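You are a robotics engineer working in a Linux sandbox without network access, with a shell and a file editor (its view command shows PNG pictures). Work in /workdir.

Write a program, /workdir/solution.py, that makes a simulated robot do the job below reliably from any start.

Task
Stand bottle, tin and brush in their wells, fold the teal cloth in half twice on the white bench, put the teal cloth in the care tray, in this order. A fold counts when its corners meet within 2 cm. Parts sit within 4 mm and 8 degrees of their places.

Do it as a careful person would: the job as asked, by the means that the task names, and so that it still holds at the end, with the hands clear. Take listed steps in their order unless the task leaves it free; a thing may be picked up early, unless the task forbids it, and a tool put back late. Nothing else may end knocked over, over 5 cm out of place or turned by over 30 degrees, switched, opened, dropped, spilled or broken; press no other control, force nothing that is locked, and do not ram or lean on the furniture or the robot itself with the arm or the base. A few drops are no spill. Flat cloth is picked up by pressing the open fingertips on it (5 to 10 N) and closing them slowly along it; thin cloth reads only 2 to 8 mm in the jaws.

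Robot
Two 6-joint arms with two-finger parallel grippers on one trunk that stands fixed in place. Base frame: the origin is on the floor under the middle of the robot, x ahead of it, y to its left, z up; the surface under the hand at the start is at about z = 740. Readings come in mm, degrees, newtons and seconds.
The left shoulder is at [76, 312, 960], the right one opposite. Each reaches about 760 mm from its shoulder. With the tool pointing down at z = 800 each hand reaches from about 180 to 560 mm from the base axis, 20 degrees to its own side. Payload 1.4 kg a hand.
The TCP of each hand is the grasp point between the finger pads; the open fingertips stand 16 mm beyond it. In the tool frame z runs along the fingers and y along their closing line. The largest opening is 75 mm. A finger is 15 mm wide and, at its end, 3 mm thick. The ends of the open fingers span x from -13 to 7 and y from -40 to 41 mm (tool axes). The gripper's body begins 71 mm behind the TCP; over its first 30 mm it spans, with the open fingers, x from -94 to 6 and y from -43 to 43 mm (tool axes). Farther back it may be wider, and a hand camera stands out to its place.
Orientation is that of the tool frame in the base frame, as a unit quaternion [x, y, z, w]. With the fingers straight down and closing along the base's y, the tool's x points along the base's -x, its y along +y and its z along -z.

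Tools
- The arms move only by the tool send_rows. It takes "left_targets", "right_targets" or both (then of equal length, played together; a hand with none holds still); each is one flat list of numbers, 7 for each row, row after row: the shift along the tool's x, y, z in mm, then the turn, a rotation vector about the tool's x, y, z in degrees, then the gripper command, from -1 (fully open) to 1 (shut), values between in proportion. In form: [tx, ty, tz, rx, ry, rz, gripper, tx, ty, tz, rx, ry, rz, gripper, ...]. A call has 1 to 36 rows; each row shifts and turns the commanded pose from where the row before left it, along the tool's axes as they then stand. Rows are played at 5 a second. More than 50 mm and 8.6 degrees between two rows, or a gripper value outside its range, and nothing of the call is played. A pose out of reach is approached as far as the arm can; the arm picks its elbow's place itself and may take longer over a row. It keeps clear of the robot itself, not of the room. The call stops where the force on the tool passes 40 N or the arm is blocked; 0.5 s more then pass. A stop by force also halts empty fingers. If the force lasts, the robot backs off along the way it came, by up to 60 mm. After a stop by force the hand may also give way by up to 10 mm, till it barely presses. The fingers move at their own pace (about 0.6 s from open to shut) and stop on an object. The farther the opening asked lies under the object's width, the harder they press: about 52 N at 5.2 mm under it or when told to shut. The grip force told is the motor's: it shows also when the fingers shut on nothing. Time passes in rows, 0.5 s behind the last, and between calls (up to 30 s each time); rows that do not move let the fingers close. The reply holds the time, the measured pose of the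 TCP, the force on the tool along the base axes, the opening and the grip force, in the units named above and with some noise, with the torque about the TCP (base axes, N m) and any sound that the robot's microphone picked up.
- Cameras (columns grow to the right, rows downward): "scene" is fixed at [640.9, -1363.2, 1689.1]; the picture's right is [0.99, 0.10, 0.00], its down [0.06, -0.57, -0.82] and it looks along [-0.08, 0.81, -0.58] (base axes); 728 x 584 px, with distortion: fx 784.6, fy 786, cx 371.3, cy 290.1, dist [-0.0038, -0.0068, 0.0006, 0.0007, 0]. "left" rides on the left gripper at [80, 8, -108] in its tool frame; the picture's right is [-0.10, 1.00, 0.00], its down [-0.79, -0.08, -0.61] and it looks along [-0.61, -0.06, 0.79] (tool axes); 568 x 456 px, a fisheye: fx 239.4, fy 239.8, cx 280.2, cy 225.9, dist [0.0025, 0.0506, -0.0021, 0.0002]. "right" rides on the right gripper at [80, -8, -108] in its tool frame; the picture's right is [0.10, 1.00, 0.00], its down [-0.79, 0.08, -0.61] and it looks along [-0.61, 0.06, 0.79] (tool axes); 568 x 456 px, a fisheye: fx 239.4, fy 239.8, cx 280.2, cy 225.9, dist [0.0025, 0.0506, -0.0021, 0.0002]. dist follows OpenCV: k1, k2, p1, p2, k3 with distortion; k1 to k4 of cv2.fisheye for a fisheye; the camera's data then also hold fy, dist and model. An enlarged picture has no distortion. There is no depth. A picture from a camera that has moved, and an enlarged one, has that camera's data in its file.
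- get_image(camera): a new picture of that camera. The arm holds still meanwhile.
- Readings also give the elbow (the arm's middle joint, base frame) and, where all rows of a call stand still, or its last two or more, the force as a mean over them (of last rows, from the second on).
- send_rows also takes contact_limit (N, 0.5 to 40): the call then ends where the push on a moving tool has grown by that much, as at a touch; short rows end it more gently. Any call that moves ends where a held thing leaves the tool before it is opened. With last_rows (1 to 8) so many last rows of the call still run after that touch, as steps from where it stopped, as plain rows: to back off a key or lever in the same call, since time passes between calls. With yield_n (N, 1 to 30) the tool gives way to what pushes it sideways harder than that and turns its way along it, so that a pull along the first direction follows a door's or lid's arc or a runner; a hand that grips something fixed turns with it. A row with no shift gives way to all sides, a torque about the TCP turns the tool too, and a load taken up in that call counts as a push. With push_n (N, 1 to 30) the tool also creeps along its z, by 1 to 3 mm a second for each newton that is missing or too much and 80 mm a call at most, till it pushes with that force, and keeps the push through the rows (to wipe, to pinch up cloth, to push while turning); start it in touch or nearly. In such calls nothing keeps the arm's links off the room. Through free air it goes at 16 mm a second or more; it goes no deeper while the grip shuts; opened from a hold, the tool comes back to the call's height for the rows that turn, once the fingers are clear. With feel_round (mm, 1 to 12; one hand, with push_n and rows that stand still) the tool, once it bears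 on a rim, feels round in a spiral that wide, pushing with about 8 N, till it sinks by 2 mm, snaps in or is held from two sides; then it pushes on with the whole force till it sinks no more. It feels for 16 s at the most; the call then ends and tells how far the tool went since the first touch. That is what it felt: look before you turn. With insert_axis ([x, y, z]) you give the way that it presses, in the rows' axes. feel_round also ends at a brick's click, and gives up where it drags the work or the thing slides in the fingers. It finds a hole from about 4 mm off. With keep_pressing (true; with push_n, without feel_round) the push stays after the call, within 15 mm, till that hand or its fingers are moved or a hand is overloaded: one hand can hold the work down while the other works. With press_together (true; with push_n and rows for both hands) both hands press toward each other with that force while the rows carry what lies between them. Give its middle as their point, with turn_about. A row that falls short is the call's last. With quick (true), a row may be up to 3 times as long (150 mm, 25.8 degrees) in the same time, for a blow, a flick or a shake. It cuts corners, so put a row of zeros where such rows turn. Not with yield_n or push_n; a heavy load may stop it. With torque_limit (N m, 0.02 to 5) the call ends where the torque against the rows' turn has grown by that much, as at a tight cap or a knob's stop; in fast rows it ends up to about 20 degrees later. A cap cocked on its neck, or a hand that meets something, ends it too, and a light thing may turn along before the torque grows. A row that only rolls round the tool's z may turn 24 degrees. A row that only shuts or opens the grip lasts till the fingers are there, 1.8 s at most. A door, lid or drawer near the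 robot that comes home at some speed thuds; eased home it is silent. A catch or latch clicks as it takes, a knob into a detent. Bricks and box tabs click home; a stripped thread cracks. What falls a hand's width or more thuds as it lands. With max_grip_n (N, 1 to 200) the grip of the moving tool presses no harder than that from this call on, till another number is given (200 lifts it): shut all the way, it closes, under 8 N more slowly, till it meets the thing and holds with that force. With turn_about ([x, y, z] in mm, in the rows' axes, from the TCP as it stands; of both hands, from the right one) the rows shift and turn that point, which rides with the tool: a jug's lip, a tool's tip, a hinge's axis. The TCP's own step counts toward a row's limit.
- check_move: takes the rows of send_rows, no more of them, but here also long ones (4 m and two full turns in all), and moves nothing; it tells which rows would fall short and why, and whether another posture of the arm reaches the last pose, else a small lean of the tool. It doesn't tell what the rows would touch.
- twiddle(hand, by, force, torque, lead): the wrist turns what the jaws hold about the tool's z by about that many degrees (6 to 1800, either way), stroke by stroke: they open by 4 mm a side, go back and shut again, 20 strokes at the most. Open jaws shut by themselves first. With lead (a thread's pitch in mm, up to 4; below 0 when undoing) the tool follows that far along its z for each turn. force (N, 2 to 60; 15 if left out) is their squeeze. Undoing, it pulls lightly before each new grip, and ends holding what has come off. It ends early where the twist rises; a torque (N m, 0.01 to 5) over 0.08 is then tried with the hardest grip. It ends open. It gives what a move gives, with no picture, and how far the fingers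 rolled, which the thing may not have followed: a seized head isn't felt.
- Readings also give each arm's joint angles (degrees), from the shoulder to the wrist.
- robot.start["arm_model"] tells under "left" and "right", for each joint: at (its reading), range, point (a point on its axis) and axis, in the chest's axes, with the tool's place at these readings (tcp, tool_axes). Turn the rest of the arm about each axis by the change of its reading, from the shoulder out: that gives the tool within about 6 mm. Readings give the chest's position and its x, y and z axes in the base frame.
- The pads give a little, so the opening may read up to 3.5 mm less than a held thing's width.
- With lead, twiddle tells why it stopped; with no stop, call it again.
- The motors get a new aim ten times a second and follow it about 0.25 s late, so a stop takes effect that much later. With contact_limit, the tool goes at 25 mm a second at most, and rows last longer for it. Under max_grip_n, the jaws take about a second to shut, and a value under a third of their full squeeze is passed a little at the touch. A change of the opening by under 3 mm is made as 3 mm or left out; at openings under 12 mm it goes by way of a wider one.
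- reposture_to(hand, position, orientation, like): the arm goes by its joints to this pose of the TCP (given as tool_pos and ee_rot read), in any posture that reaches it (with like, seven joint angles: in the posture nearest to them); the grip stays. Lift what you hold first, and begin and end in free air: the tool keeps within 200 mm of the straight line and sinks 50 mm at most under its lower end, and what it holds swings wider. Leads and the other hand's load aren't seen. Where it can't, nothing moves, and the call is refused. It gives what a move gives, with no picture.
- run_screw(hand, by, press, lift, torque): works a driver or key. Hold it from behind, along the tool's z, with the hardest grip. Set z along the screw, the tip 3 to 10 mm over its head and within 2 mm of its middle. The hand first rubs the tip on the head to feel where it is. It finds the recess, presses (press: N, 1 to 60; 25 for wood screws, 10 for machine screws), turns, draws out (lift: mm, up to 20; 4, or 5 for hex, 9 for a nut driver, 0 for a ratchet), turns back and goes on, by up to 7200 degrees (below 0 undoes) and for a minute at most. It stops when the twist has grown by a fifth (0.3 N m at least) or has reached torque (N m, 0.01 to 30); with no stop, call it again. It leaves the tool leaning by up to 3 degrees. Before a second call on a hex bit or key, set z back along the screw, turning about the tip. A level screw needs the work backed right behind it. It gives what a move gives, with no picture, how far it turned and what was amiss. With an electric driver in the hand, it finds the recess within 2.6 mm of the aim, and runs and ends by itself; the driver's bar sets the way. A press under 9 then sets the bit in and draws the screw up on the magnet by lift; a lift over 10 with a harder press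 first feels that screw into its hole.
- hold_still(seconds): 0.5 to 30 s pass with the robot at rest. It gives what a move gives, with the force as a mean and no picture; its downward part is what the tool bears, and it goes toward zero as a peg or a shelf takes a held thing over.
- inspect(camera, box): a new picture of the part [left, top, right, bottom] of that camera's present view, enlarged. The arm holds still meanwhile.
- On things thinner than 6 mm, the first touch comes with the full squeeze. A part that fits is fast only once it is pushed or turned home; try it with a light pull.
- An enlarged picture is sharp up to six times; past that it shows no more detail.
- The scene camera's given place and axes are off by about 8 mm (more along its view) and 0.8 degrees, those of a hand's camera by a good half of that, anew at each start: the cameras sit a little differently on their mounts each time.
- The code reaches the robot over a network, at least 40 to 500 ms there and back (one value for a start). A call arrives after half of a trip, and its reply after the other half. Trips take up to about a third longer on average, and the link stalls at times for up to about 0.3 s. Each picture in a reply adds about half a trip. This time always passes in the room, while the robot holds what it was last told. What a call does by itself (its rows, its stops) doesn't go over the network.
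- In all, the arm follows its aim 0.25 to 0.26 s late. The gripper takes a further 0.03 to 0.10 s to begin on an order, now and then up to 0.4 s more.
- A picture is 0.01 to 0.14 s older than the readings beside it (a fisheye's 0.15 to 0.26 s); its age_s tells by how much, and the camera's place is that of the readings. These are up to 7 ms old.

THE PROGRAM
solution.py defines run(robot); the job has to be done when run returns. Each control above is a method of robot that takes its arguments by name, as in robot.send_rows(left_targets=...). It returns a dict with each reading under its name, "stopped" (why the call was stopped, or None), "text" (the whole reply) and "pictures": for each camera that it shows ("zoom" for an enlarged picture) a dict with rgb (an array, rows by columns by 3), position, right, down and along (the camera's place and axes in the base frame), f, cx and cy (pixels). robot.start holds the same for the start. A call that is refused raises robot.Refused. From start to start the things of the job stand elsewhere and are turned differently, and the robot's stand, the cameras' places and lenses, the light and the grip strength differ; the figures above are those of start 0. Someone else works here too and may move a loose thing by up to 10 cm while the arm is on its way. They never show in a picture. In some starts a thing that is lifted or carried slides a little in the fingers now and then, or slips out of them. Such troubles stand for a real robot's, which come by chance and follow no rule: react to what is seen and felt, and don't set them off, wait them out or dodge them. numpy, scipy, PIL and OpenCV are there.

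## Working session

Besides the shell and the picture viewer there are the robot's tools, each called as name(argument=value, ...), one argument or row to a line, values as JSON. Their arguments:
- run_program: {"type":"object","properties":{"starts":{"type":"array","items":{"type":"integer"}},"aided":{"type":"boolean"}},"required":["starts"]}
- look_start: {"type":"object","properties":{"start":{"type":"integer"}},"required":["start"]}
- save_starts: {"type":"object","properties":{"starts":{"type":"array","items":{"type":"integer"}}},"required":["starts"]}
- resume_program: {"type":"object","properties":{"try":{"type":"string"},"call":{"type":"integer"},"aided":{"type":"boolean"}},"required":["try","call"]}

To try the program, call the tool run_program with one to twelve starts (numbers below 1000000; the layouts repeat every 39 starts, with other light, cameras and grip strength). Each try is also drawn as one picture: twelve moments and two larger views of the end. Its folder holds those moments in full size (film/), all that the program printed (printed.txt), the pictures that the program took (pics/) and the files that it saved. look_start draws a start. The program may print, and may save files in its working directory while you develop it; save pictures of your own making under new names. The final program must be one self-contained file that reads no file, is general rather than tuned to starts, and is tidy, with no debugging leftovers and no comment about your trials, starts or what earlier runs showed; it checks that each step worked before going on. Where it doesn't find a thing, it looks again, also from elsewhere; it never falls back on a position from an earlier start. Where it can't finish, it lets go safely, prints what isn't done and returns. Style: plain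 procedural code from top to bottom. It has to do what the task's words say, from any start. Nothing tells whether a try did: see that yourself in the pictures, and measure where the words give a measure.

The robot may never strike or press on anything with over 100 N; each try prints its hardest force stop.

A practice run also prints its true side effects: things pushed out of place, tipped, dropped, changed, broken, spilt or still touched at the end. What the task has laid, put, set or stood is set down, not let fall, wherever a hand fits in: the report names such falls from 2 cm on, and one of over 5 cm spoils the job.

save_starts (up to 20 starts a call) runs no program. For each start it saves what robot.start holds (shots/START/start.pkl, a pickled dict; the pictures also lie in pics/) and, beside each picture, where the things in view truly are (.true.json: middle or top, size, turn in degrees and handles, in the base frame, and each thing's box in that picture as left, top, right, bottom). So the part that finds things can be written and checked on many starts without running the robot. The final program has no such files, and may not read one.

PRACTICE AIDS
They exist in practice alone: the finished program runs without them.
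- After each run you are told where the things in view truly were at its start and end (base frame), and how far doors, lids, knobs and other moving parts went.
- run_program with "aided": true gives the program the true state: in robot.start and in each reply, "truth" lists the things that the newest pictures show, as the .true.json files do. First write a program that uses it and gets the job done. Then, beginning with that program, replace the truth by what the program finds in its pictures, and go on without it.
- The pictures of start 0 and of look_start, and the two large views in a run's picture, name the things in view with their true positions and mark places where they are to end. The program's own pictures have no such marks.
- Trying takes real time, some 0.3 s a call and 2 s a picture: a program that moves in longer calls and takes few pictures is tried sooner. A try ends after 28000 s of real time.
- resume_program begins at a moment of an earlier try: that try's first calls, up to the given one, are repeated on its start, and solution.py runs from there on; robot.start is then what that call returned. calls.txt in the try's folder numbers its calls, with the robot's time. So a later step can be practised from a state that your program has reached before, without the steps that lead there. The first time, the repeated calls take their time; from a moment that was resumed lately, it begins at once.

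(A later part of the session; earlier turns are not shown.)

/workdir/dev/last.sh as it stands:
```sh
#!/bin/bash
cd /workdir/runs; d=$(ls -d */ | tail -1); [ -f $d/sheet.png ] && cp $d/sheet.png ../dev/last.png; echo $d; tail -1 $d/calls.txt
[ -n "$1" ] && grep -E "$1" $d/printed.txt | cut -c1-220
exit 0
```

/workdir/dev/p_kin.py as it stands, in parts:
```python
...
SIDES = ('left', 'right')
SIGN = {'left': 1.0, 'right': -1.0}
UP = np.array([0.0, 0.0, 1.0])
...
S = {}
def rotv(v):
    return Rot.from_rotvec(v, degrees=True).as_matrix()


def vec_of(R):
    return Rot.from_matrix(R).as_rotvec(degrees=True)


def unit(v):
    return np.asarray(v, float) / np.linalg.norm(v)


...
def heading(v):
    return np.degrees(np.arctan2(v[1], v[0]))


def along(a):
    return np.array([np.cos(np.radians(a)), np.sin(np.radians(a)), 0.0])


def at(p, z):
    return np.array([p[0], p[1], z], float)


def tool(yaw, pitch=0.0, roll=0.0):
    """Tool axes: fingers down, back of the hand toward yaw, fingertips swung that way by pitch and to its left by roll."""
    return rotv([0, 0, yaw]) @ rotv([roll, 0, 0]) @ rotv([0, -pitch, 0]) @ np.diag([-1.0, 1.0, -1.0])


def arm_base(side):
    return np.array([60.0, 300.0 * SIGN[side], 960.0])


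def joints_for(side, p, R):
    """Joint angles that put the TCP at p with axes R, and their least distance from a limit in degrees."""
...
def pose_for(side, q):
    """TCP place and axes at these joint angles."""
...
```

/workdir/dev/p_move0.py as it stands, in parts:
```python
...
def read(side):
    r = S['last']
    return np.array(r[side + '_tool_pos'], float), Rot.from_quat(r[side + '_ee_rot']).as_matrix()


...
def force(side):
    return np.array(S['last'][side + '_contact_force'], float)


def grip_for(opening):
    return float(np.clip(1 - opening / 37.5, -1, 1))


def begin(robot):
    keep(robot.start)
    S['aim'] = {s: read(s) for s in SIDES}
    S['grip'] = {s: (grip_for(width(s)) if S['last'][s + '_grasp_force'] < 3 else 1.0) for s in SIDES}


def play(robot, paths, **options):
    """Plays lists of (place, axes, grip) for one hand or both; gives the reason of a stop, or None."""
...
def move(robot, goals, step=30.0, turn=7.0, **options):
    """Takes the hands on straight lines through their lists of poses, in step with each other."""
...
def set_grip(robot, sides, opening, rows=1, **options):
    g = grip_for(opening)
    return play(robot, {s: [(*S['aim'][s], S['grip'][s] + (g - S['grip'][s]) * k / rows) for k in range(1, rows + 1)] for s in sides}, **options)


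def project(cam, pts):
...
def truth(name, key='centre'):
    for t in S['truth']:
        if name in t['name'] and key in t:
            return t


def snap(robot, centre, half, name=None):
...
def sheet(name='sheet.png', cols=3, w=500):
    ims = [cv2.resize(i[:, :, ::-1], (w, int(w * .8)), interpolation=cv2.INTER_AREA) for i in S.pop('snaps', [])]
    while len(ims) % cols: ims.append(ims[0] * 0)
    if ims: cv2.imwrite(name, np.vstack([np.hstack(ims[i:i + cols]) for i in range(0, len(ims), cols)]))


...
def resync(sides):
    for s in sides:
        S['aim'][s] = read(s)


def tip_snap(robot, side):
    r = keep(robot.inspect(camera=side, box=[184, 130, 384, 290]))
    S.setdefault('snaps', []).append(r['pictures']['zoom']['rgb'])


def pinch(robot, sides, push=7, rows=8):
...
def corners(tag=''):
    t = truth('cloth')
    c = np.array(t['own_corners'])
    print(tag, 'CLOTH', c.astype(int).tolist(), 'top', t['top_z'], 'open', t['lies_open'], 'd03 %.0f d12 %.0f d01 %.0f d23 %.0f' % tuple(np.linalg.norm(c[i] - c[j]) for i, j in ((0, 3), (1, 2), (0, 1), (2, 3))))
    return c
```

View /workdir/dev/last.png

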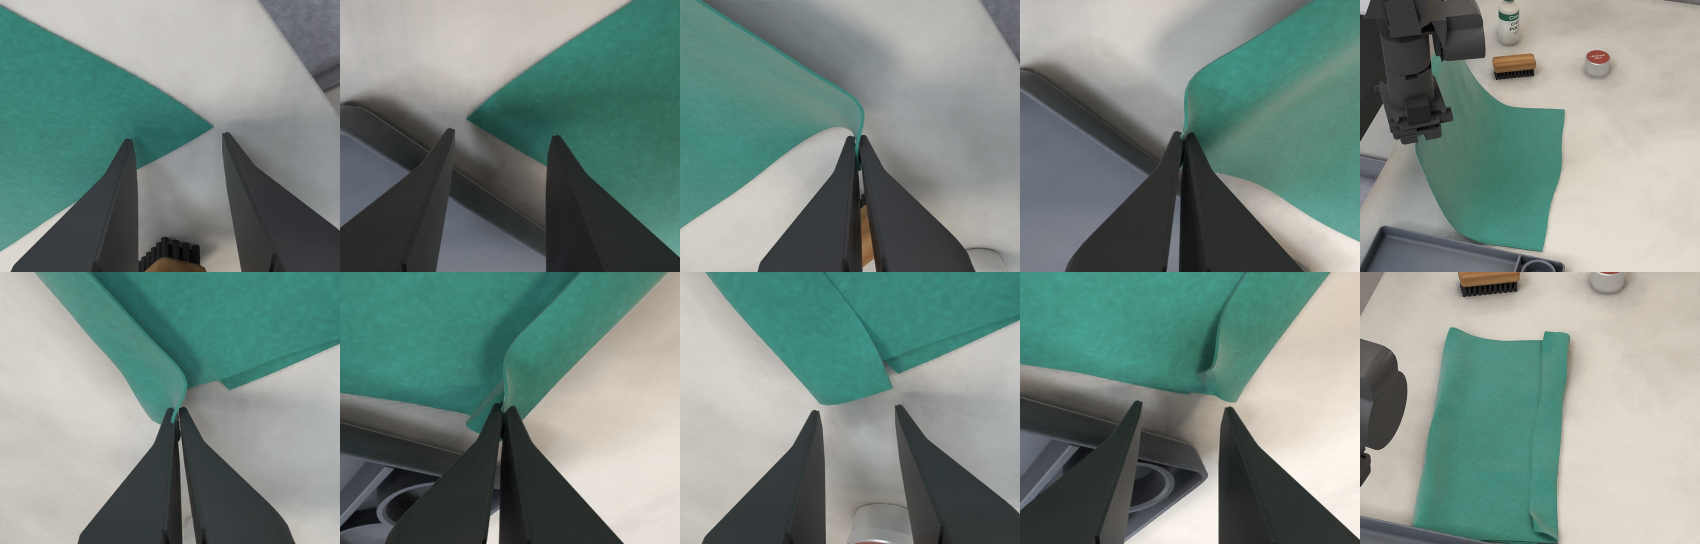

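```bash
cd /workdir; cat > dev/e3.py <<'E'


def run(robot):
    import time; t0 = time.time()
    np.set_printoptions(suppress=True, precision=1)
    begin(robot); S['verbose'] = 1
    c = corners()  # near-left, near-right, far-right, far-left
    ex, ey = unit(c[3] - c[0] + c[2] - c[1]), unit(c[0] - c[1] + c[3] - c[2])
    yaw = heading(ex)
    G = {'left': c[0] + ex * 5 - ey * 8, 'right': c[1] + ex * 5 + ey * 8}
    Y = {'left': yaw - 120, 'right': yaw + 90}
    S['grip'] = {s: grip_for(30) for s in SIDES}
    move(robot, {s: [(at(G[s], 880), tool(Y[s])), (at(G[s], 768), tool(Y[s]))] for s in SIDES})
    tip_snap(robot, 'left'); tip_snap(robot, 'right')
    pinch(robot, SIDES)
    G = {s: read(s)[0] for s in SIDES}
    move(robot, {s: (at(G[s], 800), tool(Y[s])) for s in SIDES}, step=10); resync(SIDES)
    tip_snap(robot, 'left'); tip_snap(robot, 'right'); c = corners()
    Y = {'left': yaw - 90, 'right': yaw + 90}
    move(robot, {s: [(at(G[s] + ey * 40 - ex * 10, 870), tool(Y[s]))] for s in SIDES}, step=15)
    snap(robot, at(c.mean(0), 800), 280); c = corners()
    F = {'left': c[3] - ey * 8, 'right': c[2] + ey * 8}
    T = lambda s, a: rotv(-ey * a) @ tool(Y[s])
    move(robot, {s: [(at(F[s] - ex * 170, 900), T(s, 0)), (at(F[s] - ex * 115, 890), T(s, 0)), (at(F[s] - ex * 65, 850), T(s, 5)), (at(F[s] - ex * 30, 805), T(s, 10)), (at(F[s] - ex * 10, 770), T(s, 10))] for s in SIDES}, step=15)
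    tip_snap(robot, 'left'); tip_snap(robot, 'right'); corners()
    set_grip(robot, SIDES, 30, 3)
    tip_snap(robot, 'left'); tip_snap(robot, 'right'); corners()
    move(robot, {s: [(at(F[s] - ex * 10, 830), T(s, 10)), (np.array([300, SIGN[s] * 350, 950]), tool(0, 0))] for s in SIDES}, step=25)
    snap(robot, at(c.mean(0) + ex * 80, 760), 200); corners()
    print(time.time() - t0)
    sheet(cols=5, w=340)
E
cat dev/p_kin.py dev/p_move0.py dev/e3.py > solution.py
```

```text
(no output)
```

run_program(
  starts=[21],
  aided=true,
)

```text
start 21: the program ran to its end; ended at 21 s after 19 calls; force stops 0; side effects: none; picture: runs/007_start21/film.png
truly, at the start (base frame, mm): polish bottle middle [577.0, 257.0, 797.0], turned 112.0 degrees; wax tin middle [477.0, 225.0, 756.0], turned 60.0 degrees; upholstery brush middle [390.0, 304.0, 758.0], turned 172.0 degrees; teal cloth middle [516.0, -1.0, 741.0], its own corners [[321.0, 155.0, 741.0], [362.0, -186.0, 741.0], [702.0, -151.0, 741.0], [661.0, 190.0, 741.0]], 100% lying open; white bench top [645.0, -15.0, 740.0], turned -90.0 degrees; care tray top [461.0, -325.0, 744.0], turned -90.0 degrees; care tray middle [495.0, -325.0, 752.0], turned -90.0 degrees
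truly, at the end (base frame, mm): polish bottle middle [577.0, 257.0, 797.0], turned 112.0 degrees; wax tin middle [477.0, 225.0, 756.0], turned 60.0 degrees; upholstery brush middle [390.0, 304.0, 758.0], turned 172.0 degrees; teal cloth middle [508.0, 1.0, 741.0], its own corners [[314.0, 158.0, 741.0], [353.0, -182.0, 741.0], [692.0, -152.0, 741.0], [654.0, 190.0, 741.0]], 100% lying open; white bench top [645.0, -15.0, 740.0], turned -90.0 degrees; care tray top [461.0, -325.0, 744.0], turned -90.0 degrees; care tray middle [495.0, -325.0, 752.0], turned -90.0 degrees
 CLOTH [[321, 155, 741], [362, -186, 741], [702, -151, 741], [661, 190, 741]] top 742.0 open 1.0 d03 342 d12 342 d01 343 d23 343
  t4.8 l p[328.  146.6 768.4] d[ 1.1 -1.   0.4] dR[-0.4 -0.4  0.5] F[-3.   2.1  2.9] w30.4 g0.0  
  t4.8 r p[ 367.7 -175.6  768.8] d[1.7 1.9 0.8] dR[ 0.1 -0.2 -0. ] F[-0.8  0.6  1.6] w30.7 g0.0  
  t7.0 l p[327.  146.6 758.5] d[ 0.1 -1.  -9.5] dR[-0.2 -0.4  0.2] F[-1.7  1.   6.8] w30.1 g0.0 {'push_n': 7} 
  t7.0 r p[ 367.6 -176.   761. ] d[ 1.6  1.5 -7. ] dR[ 0.2 -0.3  0. ] F[0.1 2.8 6.5] w30.4 g0.2 {'push_n': 7} 
  t10.5 l p[336.2 143.  757.7] d[ 9.2 -3.6 -0.8] dR[ 0.  -1.9 -0.3] F[-0.9  0.1  8.9] w0.0 g42.6 {'push_n': 7} 
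  t10.5 r p[ 375.1 -174.   759.8] d[ 7.5  2.  -1.2] dR[ 0.2 -1.5 -0.1] F[-1.3  0.5  9.2] w0.0 g42.5 {'push_n': 7} 
  t12.1 l p[327.3 149.2 783.1] d[ -8.9   6.2 -16.9] dR[ 0.5  2.4 -0.1] F[-0.9 -0.7 -0.9] w0.0 g42.5  
  t12.1 r p[ 367.2 -179.   780.6] d[ -7.9  -5.  -19.4] dR[-0.6  1.9 -0. ] F[ 0.4 -0.1 -1.1] w0.0 g42.6  
 CLOTH [[314, 158, 741], [353, -182, 741], [692, -152, 741], [654, 190, 741]] top 742.0 open 1.0 d03 342 d12 340 d01 342 d23 344
  t14.3 l p[321.4 179.4 870.5] d[-0.1 -2.3  0.5] dR[-0.5 -0.  -0. ] F[ 4.1 -3.2 -1.3] w0.0 g42.4  
  t14.3 r p[ 360.1 -135.5  870.1] d[-0.3 -0.2  0.1] dR[0.2 0.4 0.3] F[-0.8 -0.8 -2. ] w0.0 g42.3  
 CLOTH [[314, 158, 741], [353, -182, 741], [692, -152, 741], [654, 190, 741]] top 742.0 open 1.0 d03 342 d12 340 d01 342 d23 344
  t17.7 l p[500.6 165.  901.6] d[-144.4  -16.   131.6] dR[-1.7  9.4  0.1] F[-9.7  3.4 -2.3] w0.0 g42.5  
  t17.7 r p[ 545.2 -151.7  897.7] d[-135.9   -6.6  127.7] dR[0.7 5.6 0.3] F[-9.8 -3.8 -3.8] w0.0 g42.6  
 CLOTH [[314, 158, 741], [353, -182, 741], [692, -152, 741], [654, 190, 741]] top 742.0 open 1.0 d03 342 d12 340 d01 342 d23 344
  t19.6 l p[500.9 164.7 901.9] d[-144.1  -16.3  131.9] dR[-1.7  9.3  0.1] F[-3.   0.4 -0.2] w9.9 g0.1  
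  t19.6 r p[ 549.  -149.6  899.5] d[-132.1   -4.5  129.5] dR[1.1 4.8 0.2] F[0.6 0.6 0.6] w9.9 g0.0  
 CLOTH [[314, 158, 741], [353, -182, 741], [692, -152, 741], [654, 190, 741]] top 742.0 open 1.0 d03 342 d12 340 d01 342 d23 344
  t21.0 l p[522.1 159.2 932.5] d[ 222.1 -190.8  -17.5] dR[  2.1  -6.3 -83.9] F[-7.8  2.3 -4.5] w30.1 g0.1  
  t21.0 r p[ 547.6 -153.   938.7] d[247.6 197.  -11.3] dR[-4.3 -9.3 95.6] F[10.6  5.5  2. ] w30.1 g0.1  
 CLOTH [[314, 158, 741], [353, -182, 741], [692, -152, 741], [654, 190, 741]] top 742.0 open 1.0 d03 342 d12 340 d01 342 d23 344
44.75781011581421
```

```bash
cd /workdir; dev/last.sh
```

```text
007_start21/
19 21.1 s inspect
```

View /workdir/dev/last.png

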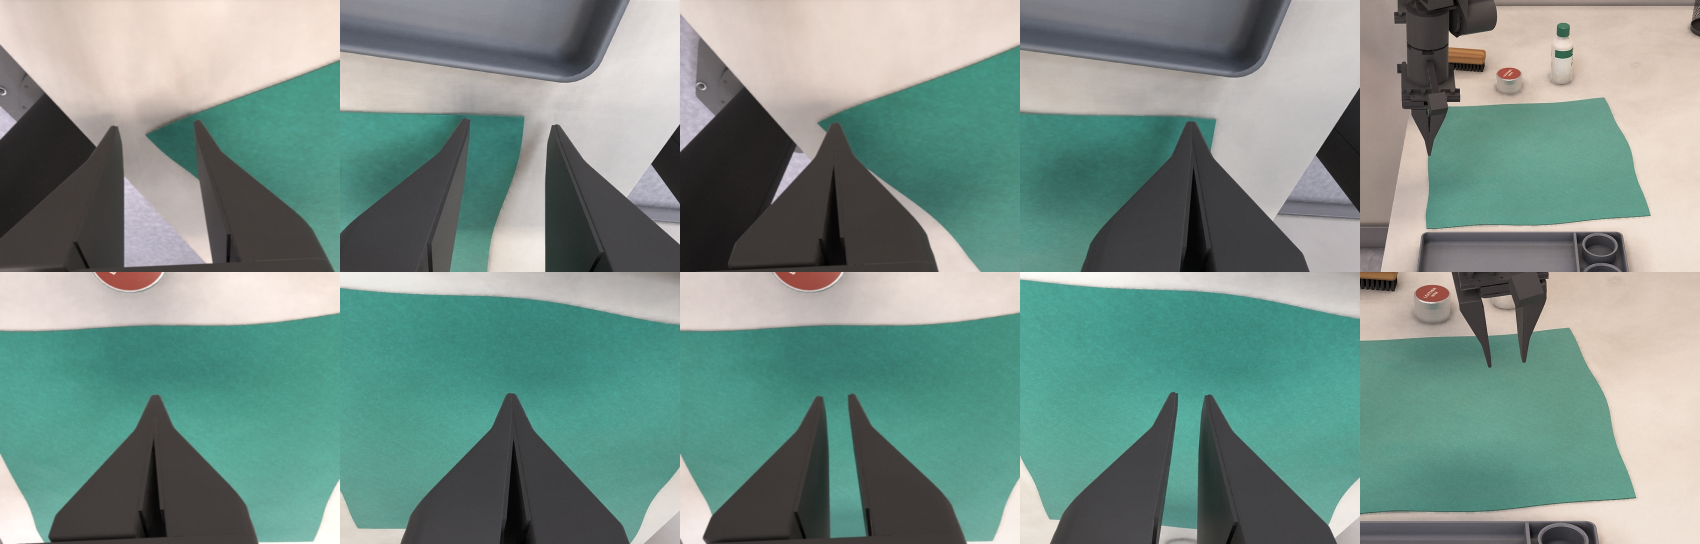

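```bash
cd /workdir; cat >> dev/p_move0.py <<'E'


def joint_path(side, a, b, step=40.0, turn=8.0):
    qa, qb = joints_for(side, *a)[0], joints_for(side, *b)[0]
    fine = [pose_for(side, qa + (qb - qa) * k / 60) for k in range(61)]
    cost = max(max(np.linalg.norm(v[0] - u[0]) / step, np.linalg.norm(vec_of(u[1].T @ v[1])) / turn) for u, v in zip(fine, fine[1:]))
    n = max(1, int(np.ceil(cost * 60)))
    return [pose_for(side, qa + (qb - qa) * k / n) for k in range(1, n)] + [b]


def travel(robot, goals, step=40.0, turn=8.0, **options):
    paths = {}
    for s, v in goals.items():
        here, paths[s] = S['aim'][s], []
        for pose in (v if isinstance(v, list) else [v]):
            paths[s] += [(*x, S['grip'][s]) for x in joint_path(s, here, pose, step, turn)]
            here = pose
    return play(robot, paths, **options)
E
cat > dev/e4.py <<'E'


def run(robot):
    import time, pickle; t0 = time.time()
    np.set_printoptions(suppress=True, precision=1)
    begin(robot)
    c = corners(); T0 = S['truth']
    tray = np.array(truth('tray')['centre'])
    rng = np.random.default_rng(int(c[0][0]))
    park = {s: (np.array([250, SIGN[s] * 420, 960.]), tool(SIGN[s] * 25)) for s in SIDES}
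    travel(robot, park)
    out = {'truth': T0, 'start': robot.start, 'shots': []}
    out['cloth'] = snap(robot, c.mean(0), 270)
    out['wells'] = snap(robot, tray + [110, 0, 10], 130)
    out['tray'] = snap(robot, tray, 200)
    out['items'] = [snap(robot, truth(n)['centre'] if truth(n) else tray, 100) for n in ('bottle', 'tin', 'brush')]
    for side in SIDES:
        n = 0
        while n < 22:
            p = c.mean(0) + [rng.uniform(-200, 150), SIGN[side] * rng.uniform(-100, 300), 0]
            p[2] = rng.uniform(885, 930) if (side == 'left' and p[1] > 0) else rng.uniform(820, 930)
            h = heading(p - arm_base(side))
            R = rotv([0, 0, h]) @ rotv([0, -rng.uniform(-10, 45), 0]) @ tool(rng.uniform(-100, 100) if n % 2 else rng.uniform(-20, 20), 0, rng.uniform(-15, 15))
            if joints_for(side, p, R)[1] < 8 or p[0] < 280 or p[1] > 300: continue
            path = joint_path(side, S['aim'][side], (p, R))
            if min(x[0][2] - (70 if x[0][1] > 80 else 0) for x in path) < 810: continue
            n += 1
            travel(robot, {side: (p, R)})
            cam = robot.get_image(camera=side)['pictures'][side]
            out['shots'].append((side, {k: v for k, v in S['last'].items() if k.startswith(side)}, cam, S['aim'][side]))
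            print(side, read(side)[0] - p, vec_of(read(side)[1] @ R.T), force(side), S['last']['stopped'])
        travel(robot, {side: [(S['aim'][side][0] * [1, 1, 0] + UP * 940, tool(heading(S['aim'][side][0] - arm_base(side)), 0)) if 0 else park[side]]})
    pickle.dump(out, open('data.pkl', 'wb'))
    print(time.time() - t0)
E
cat dev/p_kin.py dev/p_move0.py dev/e4.py > solution.py
```

```text
(no output)
```

run_program(
  starts=[21,3,10],
  aided=true,
)

```text
start 21: the program ran to its end; ended at 117 s after 98 calls; force stops 0; side effects: none; picture: runs/008_start21/film.png
truly, at the start (base frame, mm): polish bottle middle [577.0, 257.0, 797.0], turned 112.0 degrees; wax tin middle [477.0, 225.0, 756.0], turned 60.0 degrees; upholstery brush middle [390.0, 304.0, 758.0], turned 172.0 degrees; teal cloth middle [516.0, -1.0, 741.0], its own corners [[321.0, 155.0, 741.0], [362.0, -186.0, 741.0], [702.0, -151.0, 741.0], [661.0, 190.0, 741.0]], 100% lying open; white bench top [645.0, -15.0, 740.0], turned -90.0 degrees; care tray top [461.0, -325.0, 744.0], turned -90.0 degrees; care tray middle [495.0, -325.0, 752.0], turned -90.0 degrees
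truly, at the end (base frame, mm): polish bottle middle [577.0, 257.0, 797.0], turned 112.0 degrees; wax tin middle [477.0, 225.0, 756.0], turned 60.0 degrees; upholstery brush middle [390.0, 304.0, 758.0], turned 172.0 degrees; teal cloth middle [516.0, -1.0, 741.0], its own corners [[321.0, 155.0, 741.0], [362.0, -186.0, 741.0], [702.0, -151.0, 741.0], [661.0, 190.0, 741.0]], 100% lying open; white bench top [645.0, -15.0, 740.0], turned -90.0 degrees; care tray top [461.0, -325.0, 744.0], turned -90.0 degrees; care tray middle [495.0, -325.0, 752.0], turned -90.0 degrees
ne
left [-0.6  0.5 -0.5] [ 0.   0.2 -0.2] [ 0.3 -1.6 -0.1] None
left [0.4 0.6 0. ] [-0.4  0.1  0.2] [ 3.6 -1.3  0.7] None
left [1.6 3.5 2.1] [-0.1 -0.   0.1] [-8.3  5.8  1.1] None
left [0.9 1.  3.2] [-0.8 -0.1  0.2] [-5.1  3.8  0.6] None
left [ 1.1 -0.1 -2.4] [ 0.4 -0.1  0.1] [ 4.1 -3.8 -0.2] None
left [1.1 1.  0.4] [ 0.3 -0.4 -0.1] [-6.8  5.6 -1.4] None
left [-0.9 -0.   1. ] [-0.3 -0.3 -0.5] [-3.3  0.1 -1.4] None
left [ 1.4 -1.1  1.4] [-0.5  0.1  0.2] [-0.4 -0.1  0.6] None
left [ 1.3 -1.1 -1.5] [ 0.2 -0.3 -0.4] [-1.5  1.  -0.7] None
left [1.1 1.1 1. ] [ 0.6 -0.3 -0.2] [-3.8  0.4 -0.8] None
left [ 0.6  1.1 -0.4] [0.4 0.4 0.5] [ 0.4 -0.3  0.3] None
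left [-1.3  0.4  0.1] [0.2 0.3 0. ] [-1.4  2.9  1.3] None
left [1.3 2.2 0.5] [ 0.1 -0.8 -0. ] [ 2.6 -0.1  1.2] None
left [ 1.3  1.2 -3.8] [ 0.3  0.4 -0. ] [3.8 0.9 1.3] None
left [0.9 1.8 0.5] [-0.2 -0.2  0.1] [-8.5  2.3 -2.1] None
left [-1.  -1.2 -1. ] [-0.1  0.6  0.1] [ 1.3 -2.1  0. ] None
left [0.7 1.9 1.3] [ 0.1 -0.4  0.3] [-9.9  3.8 -2.2] None
left [-0.  -0.3 -3.6] [ 0.8 -0.1  0.3] [ 6.3 -6.4  0.6] None
left [ 0.  -1.3 -2. ] [-0.1 -0.1  0.3] [ 3.6 -4.1 -0.5] None
right [ 0.8 -0.   2.4] [0.2 0.1 0.2] [-6.1 -4.4 -1.1] None
right [ 0.7 -1.4 -2.9] [-0.5  0.4 -0.3] [ 3.8  3.7 -0.8] None
right [1.4 1.8 2.9] [-0.2 -0.7  0.3] [-5.3 -0.2 -0.9] None
right [ 0.1 -1.3 -1.5] [-0.1  0.6 -0. ] [ 5.   3.8 -1.6] None
right [0.9 1.2 1.8] [-0.  -0.4  0.2] [-5.5 -3.2 -3.2] None
right [ 1.6  0.  -1.2] [-0.3  0.2  0.4] [ 3.8 -0.1  0.3] None
right [-0.5 -0.1  2.6] [ 0.2 -0.2 -0.4] [-9.7 -4.6 -0.5] None
right [1.5 0.9 0.8] [ 0.1  0.7 -0.1] [5.3 3.2 1. ] None
right [-0.5  0.4  3.2] [-0.1 -0.3  0.3] [-1.7 -0.8  0.3] None
right [ 2.6 -1.7 -1.5] [-0.2  0.1  0.1] [ 3.4  2.9 -1. ] None
right [-0.4  1.5  2.5] [ 0.2 -0.1  0. ] [-12.8  -5.   -1.7] None
right [-1.2  0.4  2.4] [ 0.5  0.3 -0.1] [-4.5 -3.9  0.2] None
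right [-0.1 -3.  -3.5] [-0.5  0.4 -0.1] [14.2  3.6  2.9] None
right [-4.2 -0.9 -1.9] [-0.   0.8  0.3] [-4.1 -3.2 -0.6] None
right [-2.8  1.6 -3.6] [-0.3  0.7  0. ] [-1.7 -1.  -0.9] None
right [0.4 0.2 2. ] [-0.3 -0.5  0.2] [-11.3  -0.5  -2.9] None
right [ 0.   1.3 -2. ] [-0.1  0.3 -0.3] [ 5.6  1.3 -0.2] None
right [-1.1 -0.3  1.7] [ 0.3 -0.2 -0.3] [-10.5  -2.   -0.6] None
right [-0.6 -1.2 -2.8] [-0.   0.4  0.2] [-7.5 -5.1 -3.8] None
right [-2.2  2.  -3.2] [0.1 0.5 0.1] [ 4.2  3.3 -2.2] None
right [-0.1  2.4  0. ] [-0.  -0.1  0.6] [-1.4 -0.9 -2.4] None
right [-3.1  0.7 -0.1] [-0.2  0.1  0.3] [-2.1 -0.3 -3.6] None
183.81886339187622

start 3: the program ran to its end; ended at 127 s after 98 calls; force stops 0; side effects: none; picture: runs/008_start3/film.png
truly, at the start (base frame, mm): polish bottle middle [488.0, 393.0, 797.0], turned 159.0 degrees; wax tin middle [574.0, 391.0, 756.0], turned 14.0 degrees; upholstery brush middle [317.0, 338.0, 758.0], turned 120.0 degrees; teal cloth middle [511.0, 112.0, 741.0], its own corners [[332.0, 286.0, 741.0], [340.0, -57.0, 741.0], [681.0, -55.0, 741.0], [673.0, 288.0, 741.0]], 100% lying open; white bench top [595.0, 85.0, 740.0], turned -90.0 degrees; care tray top [411.0, -225.0, 744.0], turned -90.0 degrees; care tray middle [445.0, -225.0, 752.0], turned -90.0 degrees
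truly, at the end (base frame, mm): polish bottle middle [488.0, 393.0, 797.0], turned 159.0 degrees; wax tin middle [574.0, 391.0, 756.0], turned 14.0 degrees; upholstery brush middle [317.0, 338.0, 758.0], turned 120.0 degrees; teal cloth middle [511.0, 112.0, 741.0], its own corners [[332.0, 286.0, 741.0], [340.0, -57.0, 741.0], [681.0, -55.0, 741.0], [673.0, 288.0, 741.0]], 100% lying open; white bench top [595.0, 85.0, 740.0], turned -90.0 degrees; care tray top [411.0, -225.0, 744.0], turned -90.0 degrees; care tray middle [445.0, -225.0, 752.0], turned -90.0 degrees
 -0.6] None
left [ 1.7 -0.6  5.6] [ 0.1 -0.6  0.1] [-9.1  1.  -1.3] None
left [-0.   1.7 -3.1] [ 0.4  0.1 -0.1] [10.8 -4.3  1.2] None
left [ 1.7 -1.9 -1. ] [-0.1 -0.1 -0.5] [10.2 -1.7  0.7] None
left [ 1.8  0.6 -1.5] [ 0.4 -0.2  0.3] [ 4.1 -0.1 -0.5] None
left [-2.8  2.6  1.6] [0.3 0.4 0.2] [-4.4  1.5  1.5] None
left [-0.3  1.1 -3.2] [0.3 0.4 0.3] [ 1.2 -0.1 -0.3] None
left [ 1.6 -2.1 -0.7] [ 0.  -0.3 -0.7] [-2.6  0.6 -1.7] None
left [-0.4  2.2 -0.5] [0.2 0.2 0.6] [ 4.8 -0.1  1.4] None
left [-1.1  1.3  0.3] [-0.4  0.1  0.1] [-4.2  3.  -2. ] None
left [-0.1 -0.9 -1.5] [ 0.1  0.5 -0.3] [ 2.7 -1.1  0. ] None
left [-0.2  0.2 -2.1] [0.1 0.1 0.5] [-2.9  2.5 -1.5] None
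left [-1.6  0.1  0.6] [-0.3 -0.1  0. ] [-2.6  3.3 -1.6] None
left [-1.5  0.1  0.7] [ 0.3 -0.1 -0.2] [-4.8  2.2 -1.4] None
left [-1.3 -2.3  0.5] [-0.5 -0.1 -0.2] [ 7.  -5.6  3.6] None
left [-0.3 -0.7 -2.6] [ 0.3  0.1 -0.2] [ 4.9 -1.8  1.3] None
left [-0.1 -2.  -2.7] [-0.1  0.1 -0.1] [-5.4  0.7 -2.8] None
left [-1.8  0.  -1.3] [ 0.3  0.3 -0.4] [-1.4  2.3  0. ] None
left [ 1.3 -1.3  0.4] [ 0.3 -0.2  0.3] [ 4.6 -1.3  1.1] None
left [0.7 1.1 1.6] [ 0.2 -0.1  0.1] [2.4 0.  2.7] None
right [-1.6 -0.2  0.7] [-0.  -0.1 -0. ] [-9.5 -5.4 -1.5] None
right [ 0.6  2.5 -0.8] [0.3 0.3 0.5] [5.  3.2 1.6] None
right [ 0.5 -1.3  0.9] [ 0.2 -0.4 -0.4] [ 5.5  1.2 -1.2] None
right [-0.  -0.5 -2.6] [ 0.4  0.4 -0.3] [ 3.3  2.5 -0.9] None
right [-0.5  0.3 -0.4] [-0.1 -0.3  0.3] [-8.1 -2.2 -2. ] None
right [ 1.  -0.8 -2.8] [-0.   0.5  0.1] [6.2 4.3 0.2] None
right [-1.  -0.1  1.4] [-0.1 -0.3  0.1] [-9.8 -2.3 -1.5] None
right [-1.3 -0.5  2. ] [0.2 0.1 0.4] [-12.5  -3.5  -2.1] None
right [ 0.8 -1.1 -2.4] [-0.2  0.  -0.2] [ 9.   3.3 -0.4] None
right [ 0.4  0.2 -2.6] [0.5 0.1 0.3] [9.6 3.5 1.5] None
right [ 0.7 -1.3 -1.9] [0.1 0.4 0.1] [7.2 4.  0.6] None
right [ 0.8 -0.3 -2.4] [-0.1 -0.1 -0. ] [4.5 3.7 1.1] None
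right [-1.3  0.8  1.7] [ 0.1 -0.   0. ] [-0.6 -0.5  1.4] None
right [ 0.2  2.8 -2.3] [0.3 0.4 0. ] [ 5.6  5.3 -0.6] None
right [ 3.   0.  -1.2] [-0.2 -0.3 -0.3] [-1.2  0.  -0.5] None
right [-1.1  2.7  1. ] [ 0.7 -0.1  0.1] [-1.6 -1.3 -0.9] None
right [-0.4  0.8 -3. ] [ 0.1  0.8 -0.5] [-3.  -2.2 -0.3] None
right [ 0.4 -0.8  2.1] [-0.  -0.4 -0.2] [ 8.7  6.6 -0.4] None
right [ 0.2  1.2 -2.7] [ 0.4  0.3 -0.2] [6.5 2.4 1.2] None
right [ 0.6  0.7 -2.2] [ 0.1  0.3 -0.3] [ 3.5  1.8 -0.4] None
right [0.1 0.2 0.2] [-0.2 -0.3  0.2] [-5.2 -0.7 -1. ] None
right [ 1.6  1.2 -0. ] [ 0.5  0.3 -0.2] [3.5 0.8 1.6] None
197.87101697921753

start 10: the program ran to its end; ended at 134 s after 98 calls; force stops 0; side effects: none; picture: runs/008_start10/film.png
truly, at the start (base frame, mm): polish bottle middle [465.0, 337.0, 797.0], turned 134.0 degrees; wax tin middle [303.0, 282.0, 756.0], turned 48.0 degrees; upholstery brush middle [343.0, 429.0, 758.0], turned 73.0 degrees; teal cloth middle [490.0, 41.0, 741.0], its own corners [[318.0, 223.0, 741.0], [312.0, -121.0, 741.0], [654.0, -133.0, 741.0], [659.0, 210.0, 741.0]], 100% lying open; white bench top [595.0, 35.0, 740.0], turned -90.0 degrees; care tray top [411.0, -275.0, 744.0], turned -90.0 degrees; care tray middle [445.0, -275.0, 752.0], turned -90.0 degrees
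truly, at the end (base frame, mm): polish bottle middle [465.0, 337.0, 797.0], turned 134.0 degrees; wax tin middle [303.0, 282.0, 756.0], turned 48.0 degrees; upholstery brush middle [343.0, 429.0, 758.0], turned 73.0 degrees; teal cloth middle [490.0, 41.0, 741.0], its own corners [[318.0, 223.0, 741.0], [312.0, -121.0, 741.0], [654.0, -133.0, 741.0], [659.0, 210.0, 741.0]], 100% lying open; white bench top [595.0, 35.0, 740.0], turned -90.0 degrees; care tray top [411.0, -275.0, 744.0], turned -90.0 degrees; care tray middle [445.0, -275.0, 752.0], turned -90.0 degrees
-0.3 -0.   0.4] [-0.2  1.   1.6] None
left [ 2.4 -2.4  1.6] [-0.2 -0.  -0.2] [ 3.1 -2.5  0.1] None
left [ 1.8 -1.2  2.1] [-0.1 -0.6  0.3] [ 0.9 -0.2  0.9] None
left [0.6 1.2 0.9] [-0.4 -0.1 -0.2] [ 8.5 -5.7  0.9] None
left [ 0.4  0.6 -1. ] [ 0.2  0.1 -0. ] [ 3.  -2.9  2.4] None
left [-0.9  0.8  0.5] [-0.1  0.5  0.3] [-3.4  3.1 -1. ] None
left [ 0.7  0.5 -0.6] [ 0. -0. -0.] [-1.5  0.8 -1.5] None
left [ 1.8 -2.   0.6] [ 0.1 -0.1 -0.5] [ 2.3 -1.4 -0.6] None
left [-1.2  3.1  3.1] [ 0.1 -0.4  0.2] [-11.1   5.1  -1.5] None
left [ 1.3 -0.  -1.4] [-0.  -0.3  0.2] [-0.1  1.3  0.3] None
left [-0.5 -1.  -0. ] [ 0.1  0.2 -0.5] [ 5.5 -0.7  0. ] None
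left [ 0.  -0.4  1.7] [-0.2  0.2  0.2] [-2.   2.1 -0.6] None
left [-1.5  0.9  2.3] [ 0.  -0.6  0.2] [-4.8  6.2 -0.6] None
left [-1.5 -0.6  2.1] [-0.1 -0.2  0.2] [0.  0.  1.8] None
left [-2.3 -0.7 -0.4] [-0.   0.3 -0.2] [ 6.8 -2.3 -0.1] None
left [ 0.1  0.5 -0.2] [-0.   0.4 -0.1] [ 5.1 -3.3  0.4] None
left [-2.4  1.6  4.1] [-0.1 -0.2  0.2] [-8.3  3.7 -0.7] None
left [ 0.4  2.7 -2.7] [ 0.4  0.1 -0.1] [ 2.9 -1.4  0.1] None
left [-0.2 -1.7 -1.3] [-0.2 -0.1 -0.4] [ 4.9 -2.2  0.2] None
right [-2.7  0.5 -0.2] [0.2 0.4 0.3] [-3.3 -9.  -0.7] None
right [ 1.1  1.8 -0.8] [-0.2  0.1 -0.2] [2.1 2.3 0.6] None
right [ 0.  -1.9 -0.3] [-0.1 -0.5  0.1] [-6.2 -3.2 -1. ] None
right [-1.5  2.3  1.4] [ 0.4 -0.4  0.3] [-11.6  -5.   -2.8] None
right [-3.2  0.8 -5.8] [-0.3  0.9  0.4] [-6.7 -5.4 -0.1] None
right [ 2.1 -0.6 -0.2] [-0.2  0.2 -0.4] [3.4 3.2 0.1] None
right [-0.   0.2  0.8] [ 0.  -0.5  0.4] [ 0.7 -0.2  0.9] None
right [-1.8 -1.1  0.1] [-0.1 -0.2  0.2] [-3.9 -5.5 -1.9] None
right [-0.8  3.3  1.2] [ 0.4 -0.   0.2] [-7.2 -7.  -1.5] None
right [-0.3  1.4  1. ] [ 0.4 -0.2  0.4] [-1.4 -0.7  2.6] None
right [-0.5 -0.2 -2.9] [-0.1  0.3  0.4] [-3.3 -2.4 -0.3] None
right [-2.9  1.1  1. ] [ 0.3  0.1 -0. ] [ -9.  -11.9  -2.1] None
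right [-0.1 -1.9  0.4] [-0.1  0.5  0.2] [2.3 3.6 0.8] None
right [-3.3 -0.8  1. ] [-0.3  0.1  0.1] [-5.7 -3.4 -1.7] None
right [-0.7  1.1  1.4] [ 0.3 -0.2  0. ] [-10.8  -1.1  -1. ] None
right [-0.5  1.4 -2.9] [0.2 0.6 0.2] [ 2.4  1.  -0.8] None
right [-2.6  2.3 -3.5] [0.  0.4 0.8] [-5.7 -3.8 -0.9] None
right [-0.2 -0.2 -1.1] [-0.1  0.2 -0.2] [2.4 1.9 0.2] None
right [-0.7  0.4 -0.3] [-0.2 -0.5  0.5] [-2.3 -1.6 -0.7] None
right [-0.7  0.7 -0.4] [ 0.  -0.1  0.5] [-1.9 -0.8 -2.8] None
right [-0.4 -1.3  1.3] [ 0.   0.1 -0.1] [-3.7 -3.4 -0.6] None
right [-0.6  0.4 -2.2] [-0.4  0.5 -0.1] [ 1.7  3.3 -0.1] None
209.2599024772644
```

```bash
cd /workdir; ls -l --time-style=full-iso runs/008*/data.pkl; cat >> dev/p_move0.py <<'E'


def rays(cam, uv):
    xy = (np.asarray(uv, float) - [cam['cx'], cam['cy']]) / [cam['f'], cam.get('fy', cam['f'])]
    if cam.get('model') == 'fisheye':
        rho = np.maximum(np.linalg.norm(xy, axis=-1), 1e-9)
        k, t = cam['dist'], rho.copy()
        for _ in range(12):
            t = (t + rho / (1 + t ** 2 * (k[0] + t ** 2 * (k[1] + t ** 2 * (k[2] + t ** 2 * k[3]))))) / 2
        d = np.concatenate([xy * (np.sin(t) / rho)[..., None], np.cos(t)[..., None]], -1)
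    else:
        if cam.get('dist') is not None:
            xy = cv2.undistortPoints(xy.reshape(-1, 1, 2), np.eye(3), np.asarray(cam['dist'], float)).reshape(xy.shape)
        d = np.concatenate([xy, np.ones_like(xy[..., :1])], -1)
    return d @ np.array([cam['right'], cam['down'], cam['along']])


def on_level(cam, uv, z):
    d = rays(cam, uv)
    return cam['position'] + d * ((z - cam['position'][2]) / np.minimum(d[..., 2:], -1e-3))


def sample(image, uv):
    uv = np.asarray(uv, np.float32)
    return cv2.remap(image, uv[..., 0], uv[..., 1], cv2.INTER_LINEAR)


def plan_view(cam, centre, half, res):
    """The picture laid flat on the level of centre; columns run along x, rows along y."""
    gx, gy = np.meshgrid(np.arange(-half[0], half[0] + res / 2, res), np.arange(-half[1], half[1] + res / 2, res))
    grid = np.stack([gx, gy, 0 * gx], -1) + centre
    return sample(cam['rgb'], project(cam, grid)), grid
E
cat > dev/a1.py <<'E'
exec(open('dev/p_kin.py').read()+open('dev/p_move0.py').read())
import pickle
np.set_printoptions(suppress=True,precision=2)
ims=[]
for st in (21,3,10):
    D=pickle.load(open(f'runs/008_start{st}/data.pkl','rb')); S['truth']=D['truth']
    tr=np.array(truth('tray')['centre'])
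    ims.append(D['wells']['rgb'])
cv2.imwrite('dev/last.png',np.hstack(ims)[:,:,::-1])
E
python3 dev/a1.py
```

```text
-rw-r--r-- 1 agent agent 44688665 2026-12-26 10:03:45.073982767 +0000 runs/008_start10/data.pkl
-rw-r--r-- 1 agent agent 44688660 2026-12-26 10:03:20.369981725 +0000 runs/008_start21/data.pkl
-rw-r--r-- 1 agent agent 44688666 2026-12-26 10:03:34.341982314 +0000 runs/008_start3/data.pkl
```

View /workdir/dev/last.png

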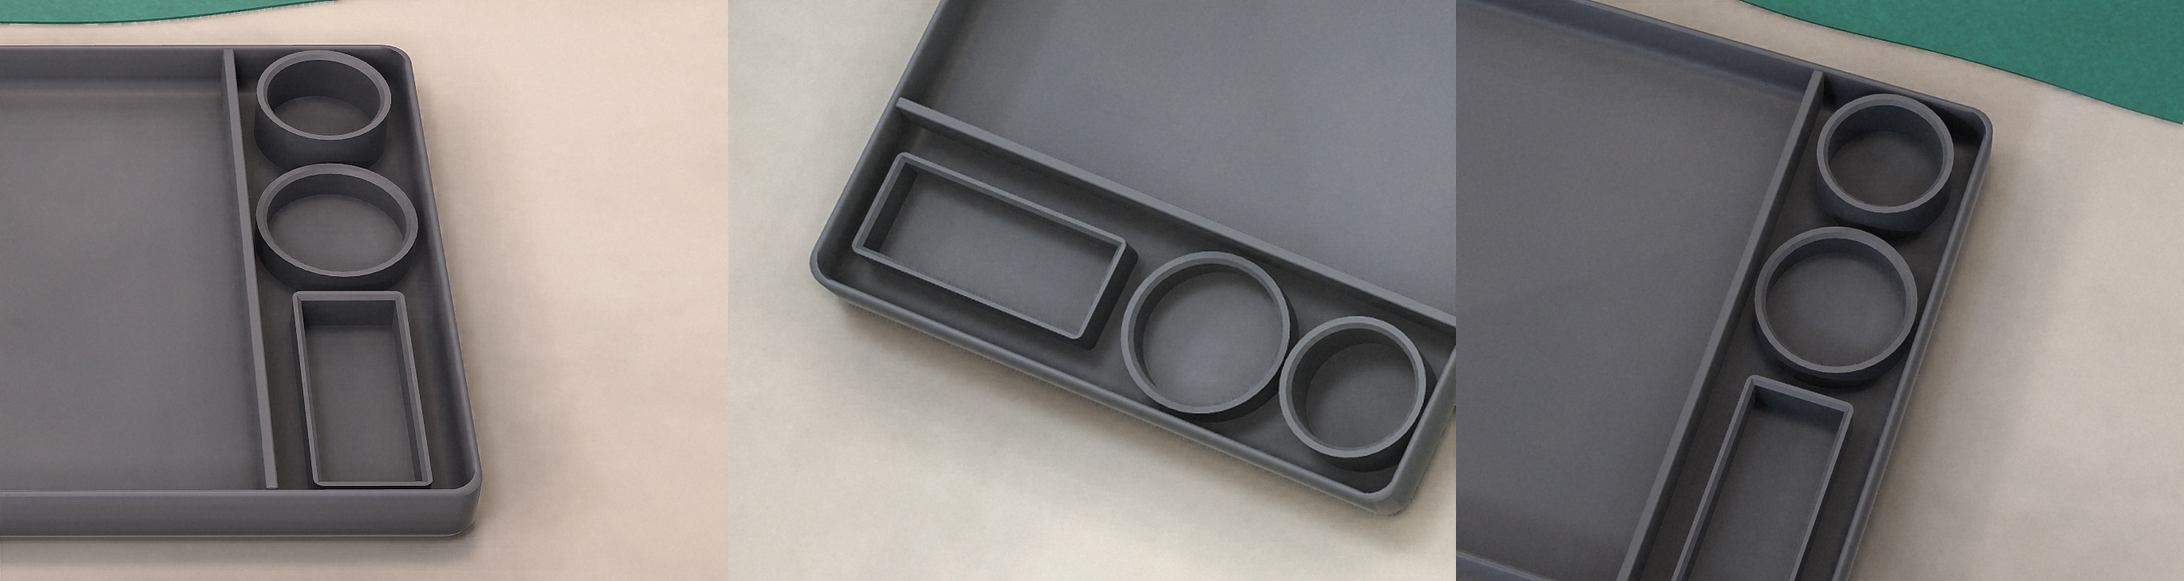

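```bash
cd /workdir; cat > dev/vis0.py <<'E'
exec(open('dev/p_kin.py').read()+open('dev/p_move0.py').read())
import pickle
from scipy.ndimage import gaussian_filter1d
from scipy.optimize import least_squares
np.set_printoptions(suppress=True,precision=2,linewidth=160)
def teal(rgb):
    r,g,b=[rgb[...,i].astype(np.float32) for i in range(3)]
    return np.minimum(g-r,3*(g-b)+0.3*g)/(g+20)
def moved(cam,x):
    R=rotv(x[3:6]); c=dict(cam); c['position']=cam['position']+x[:3]
    for k in('right','down','along'): c[k]=R@cam[k]
    return c
def edge_search(cam,img,pts,tan,inw,reach,sigma=1.0):
    uv=project(cam,pts); t=project(cam,pts+tan)-uv
    n=np.stack([-t[:,1],t[:,0]],-1)/np.linalg.norm(t,axis=1)[:,None]
    n*=np.sign(np.sum((project(cam,pts+inw)-uv)*n,1))[:,None]
    offs=np.arange(-reach-3,reach+3.1,.5)
    prof=sample(img,uv[:,None]+offs[None,:,None]*n[:,None])
    g=gaussian_filter1d(prof,2*sigma,axis=1,order=1)*2
    k=np.argmax(g[:,6:-6],1)+6; i=np.arange(len(k))
    a,b,c=g[i,k-1],g[i,k],g[i,k+1]
    d=np.clip(0.5*(a-c)/np.minimum(a-2*b+c,-1e-9),-1,1)
    hit=uv+(offs[k]+.5*d)[:,None]*n
    h,w=img.shape[:2]
    ok=(uv[:,0]>4)&(uv[:,0]<w-5)&(uv[:,1]>4)&(uv[:,1]<h-5)&(b>=a)&(b>=c)
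    return hit,n,b*ok
def outline(cam,z=741):
    m=(cv2.GaussianBlur(teal(cam['rgb']),(0,0),1)>0.2).astype(np.uint8)
    cs,_=cv2.findContours(m,cv2.RETR_EXTERNAL,cv2.CHAIN_APPROX_NONE)
    c=max(cs,key=cv2.contourArea)[:,0].astype(float)
    P=on_level(cam,gaussian_filter1d(c,1.5,axis=0,mode='wrap'),z)
    s=np.r_[0,np.cumsum(np.linalg.norm(np.diff(P,axis=0),axis=1))]
    P=np.stack([np.interp(np.arange(0,s[-1],2),s,P[:,i]) for i in range(3)],-1)
    if cv2.contourArea(P[:,:2].astype(np.float32),True)<0: P=P[::-1]
    T=np.roll(P,-2,0)-np.roll(P,2,0); T/=np.linalg.norm(T,axis=1)[:,None]; N=np.cross(UP,T)
    hit,n,st=edge_search(cam,-cam['rgb'][...,0].astype(np.float32),P,T,N,3)
    P=on_level(cam,hit,z)
    mid=P.mean(0); C=[]
    for d in([-1,1,0],[-1,-1,0],[1,-1,0],[1,1,0]):
        k=np.argmax((P-mid)@d); L=[]
        for sg in(-1,1):
            q=P[(k+sg*np.arange(3,12))%len(P),:2]; v=np.linalg.svd(q-q.mean(0))[2][1]; L.append((v,v@q.mean(0)))
        C.append(at(np.linalg.solve([L[0][0],L[1][0]],[L[0][1],L[1][1]]),z))
    return P,np.array(C)
def rrect(hx,hy,r,z,step=4):
    P=[];N=[]
    for k,(sx,sy) in enumerate([(1,1),(-1,1),(-1,-1),(1,-1)]):
        c=np.array([sx*(hx-r),sy*(hy-r),z])
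        for a in np.arange(0,90,max(5,np.degrees(step/r))): n=along(90*k+a);P.append(c+r*n);N.append(n)
        n=along(90*k+90);t=along(90*k+180)
        for s in np.arange(0,2*((hx if k%2==0 else hy)-r),step): P.append(c+r*n+s*t);N.append(n)
    P=np.array(P);N=np.array(N);return P,np.cross(UP,N),-N
def fit_scene(D):
    S['truth']=D['truth']; tc=np.array(truth('cloth')['own_corners']); tr=at(truth('tray')['centre'],740)
    P,C=outline(D['cloth']); uvc=project(D['cloth'],C)
    x=np.zeros(6)
    x=least_squares(lambda x:np.r_[(project(moved(D['cloth'],x),tc)-uvc).ravel(),x[:3]/10,x[3:]/1],x).x
    for reach in(10,4,3):
        cam=moved(D['tray'],x); P,T,N=rrect(145,111,12,23); P=P+tr
        keepit=np.sum((cam['position']-P)*N,1)>0.1*np.linalg.norm(cam['position']-P,axis=1)
        P,T,N=P[keepit],T[keepit],N[keepit]
        hit,n,st=edge_search(cam,-cam['rgb'][...,0].astype(np.float32),P,T,N,reach)
        f=lambda x:np.r_[(project(moved(D['cloth'],x),tc)-uvc).ravel()*2,np.sum((project(moved(D['tray'],x),P)-hit)*n,1)*(st>5)*.3,x[:3]/10,x[3:]/1]
        r=least_squares(f,x,loss='soft_l1'); x=r.x
    return x,r.fun[:8]/2
E
cat > dev/a1.py <<'E'
exec(open('dev/vis0.py').read())
DD=[]
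for st in (21,3,10):
    D=pickle.load(open(f'runs/008_start{st}/data.pkl','rb'))
    x,res=fit_scene(D); print(st,x,res)
    DD.append((moved(D['wells'],x),at(truth('tray')['centre'],740)))
# fit outer edges of rims
def shape(kind,p):
    if kind=='c': P,T,N=rrect(p[3],p[3],p[3]-1e-3,p[2],2)
    else: P,T,N=rrect(p[3],p[4],2.5,p[2],2)
    return P+[p[0],p[1],0],T,N
for name,kind,p0 in(('bottle','c',[109,77,32,26]),('tin','c',[109,20,22,30]),('brush','r',[109,-58,20,19,44])):
    best=[]
    import itertools
    G=[(cam,tr,cv2.GaussianBlur(cam['rgb'].astype(np.float32).mean(2),(0,0),1)) for cam,tr in DD]
    def score(p):
        P,T,N=shape(kind,p); s=0
        for cam,tr,g in G:
            s+=np.mean(np.clip(sample(g,project(cam,P+tr+N*1.0)[None])-sample(g,project(cam,P+tr-N*1.0)[None]),-10,25))
        return s
    from scipy.optimize import differential_evolution
    r=differential_evolution(lambda p:-score(p),[(a-b,a+b) for a,b in zip(p0,[6,8,10,4,4])],seed=0,popsize=12,maxiter=60,polish=False)
    print(name,r.x,r.fun)
    # radial profile at that level
    p=r.x; P,T,N=shape(kind,p); cam,tr,g=G[1]
    offs=np.arange(-2,8,.5); print(np.round([sample(g,project(cam,P+tr+N*o)[None]).mean() for o in offs]))
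    for cam,tr,g in G:
        for u,v in project(cam,P+tr): cv2.circle(cam.setdefault('draw',cam['rgb'].copy()),(int(u*16),int(v*16)),12,(255,0,0),-1,16,4)
cv2.imwrite('dev/last.png',cv2.resize(np.hstack([c['draw'] for c,t in DD])[:,:,::-1],None,fx=.8,fy=.8,interpolation=cv2.INTER_AREA))
E
python3 dev/a1.py
```

```text
21 [ 3.62  2.98 -7.94 -0.51 -0.09 -0.25] [ 1.   -0.14  0.04 -0.29 -0.27 -0.8  -0.25  0.12]
3 [ 21.03 -16.2   -5.21   0.09   1.     0.36] [ 0.07 -1.54  0.41  0.38  2.84 -0.48 -3.08 21.53]
10 [-4.68  5.9  -2.55  0.73 -0.02 -0.18] [ 0.6  -0.11  0.19 -0.14  0.46 -0.47 -0.77  0.06]
bottle [110.3   81.56  24.21  24.86] -74.7502670288086
[ 60.  55.  52.  64.  93. 120. 129. 128. 120. 106.  92.  86.  79.  70.  62.  60.  60.  60.  60.  60.]
tin [110.16  23.55  17.08  29.06] -75.0
[ 55.  51.  51.  61.  81. 101. 115. 119. 117. 110. 101.  94.  90.  87.  81.  75.  73.  74.  75.  76.]
brush [110.1  -57.82  18.45  19.45  44.39] -68.65079498291016
[ 52.  52.  52.  57.  78. 106. 118. 110.  98.  91.  86.  79.  76.  73.  72.  72.  73.  74.  74.  75.]
```

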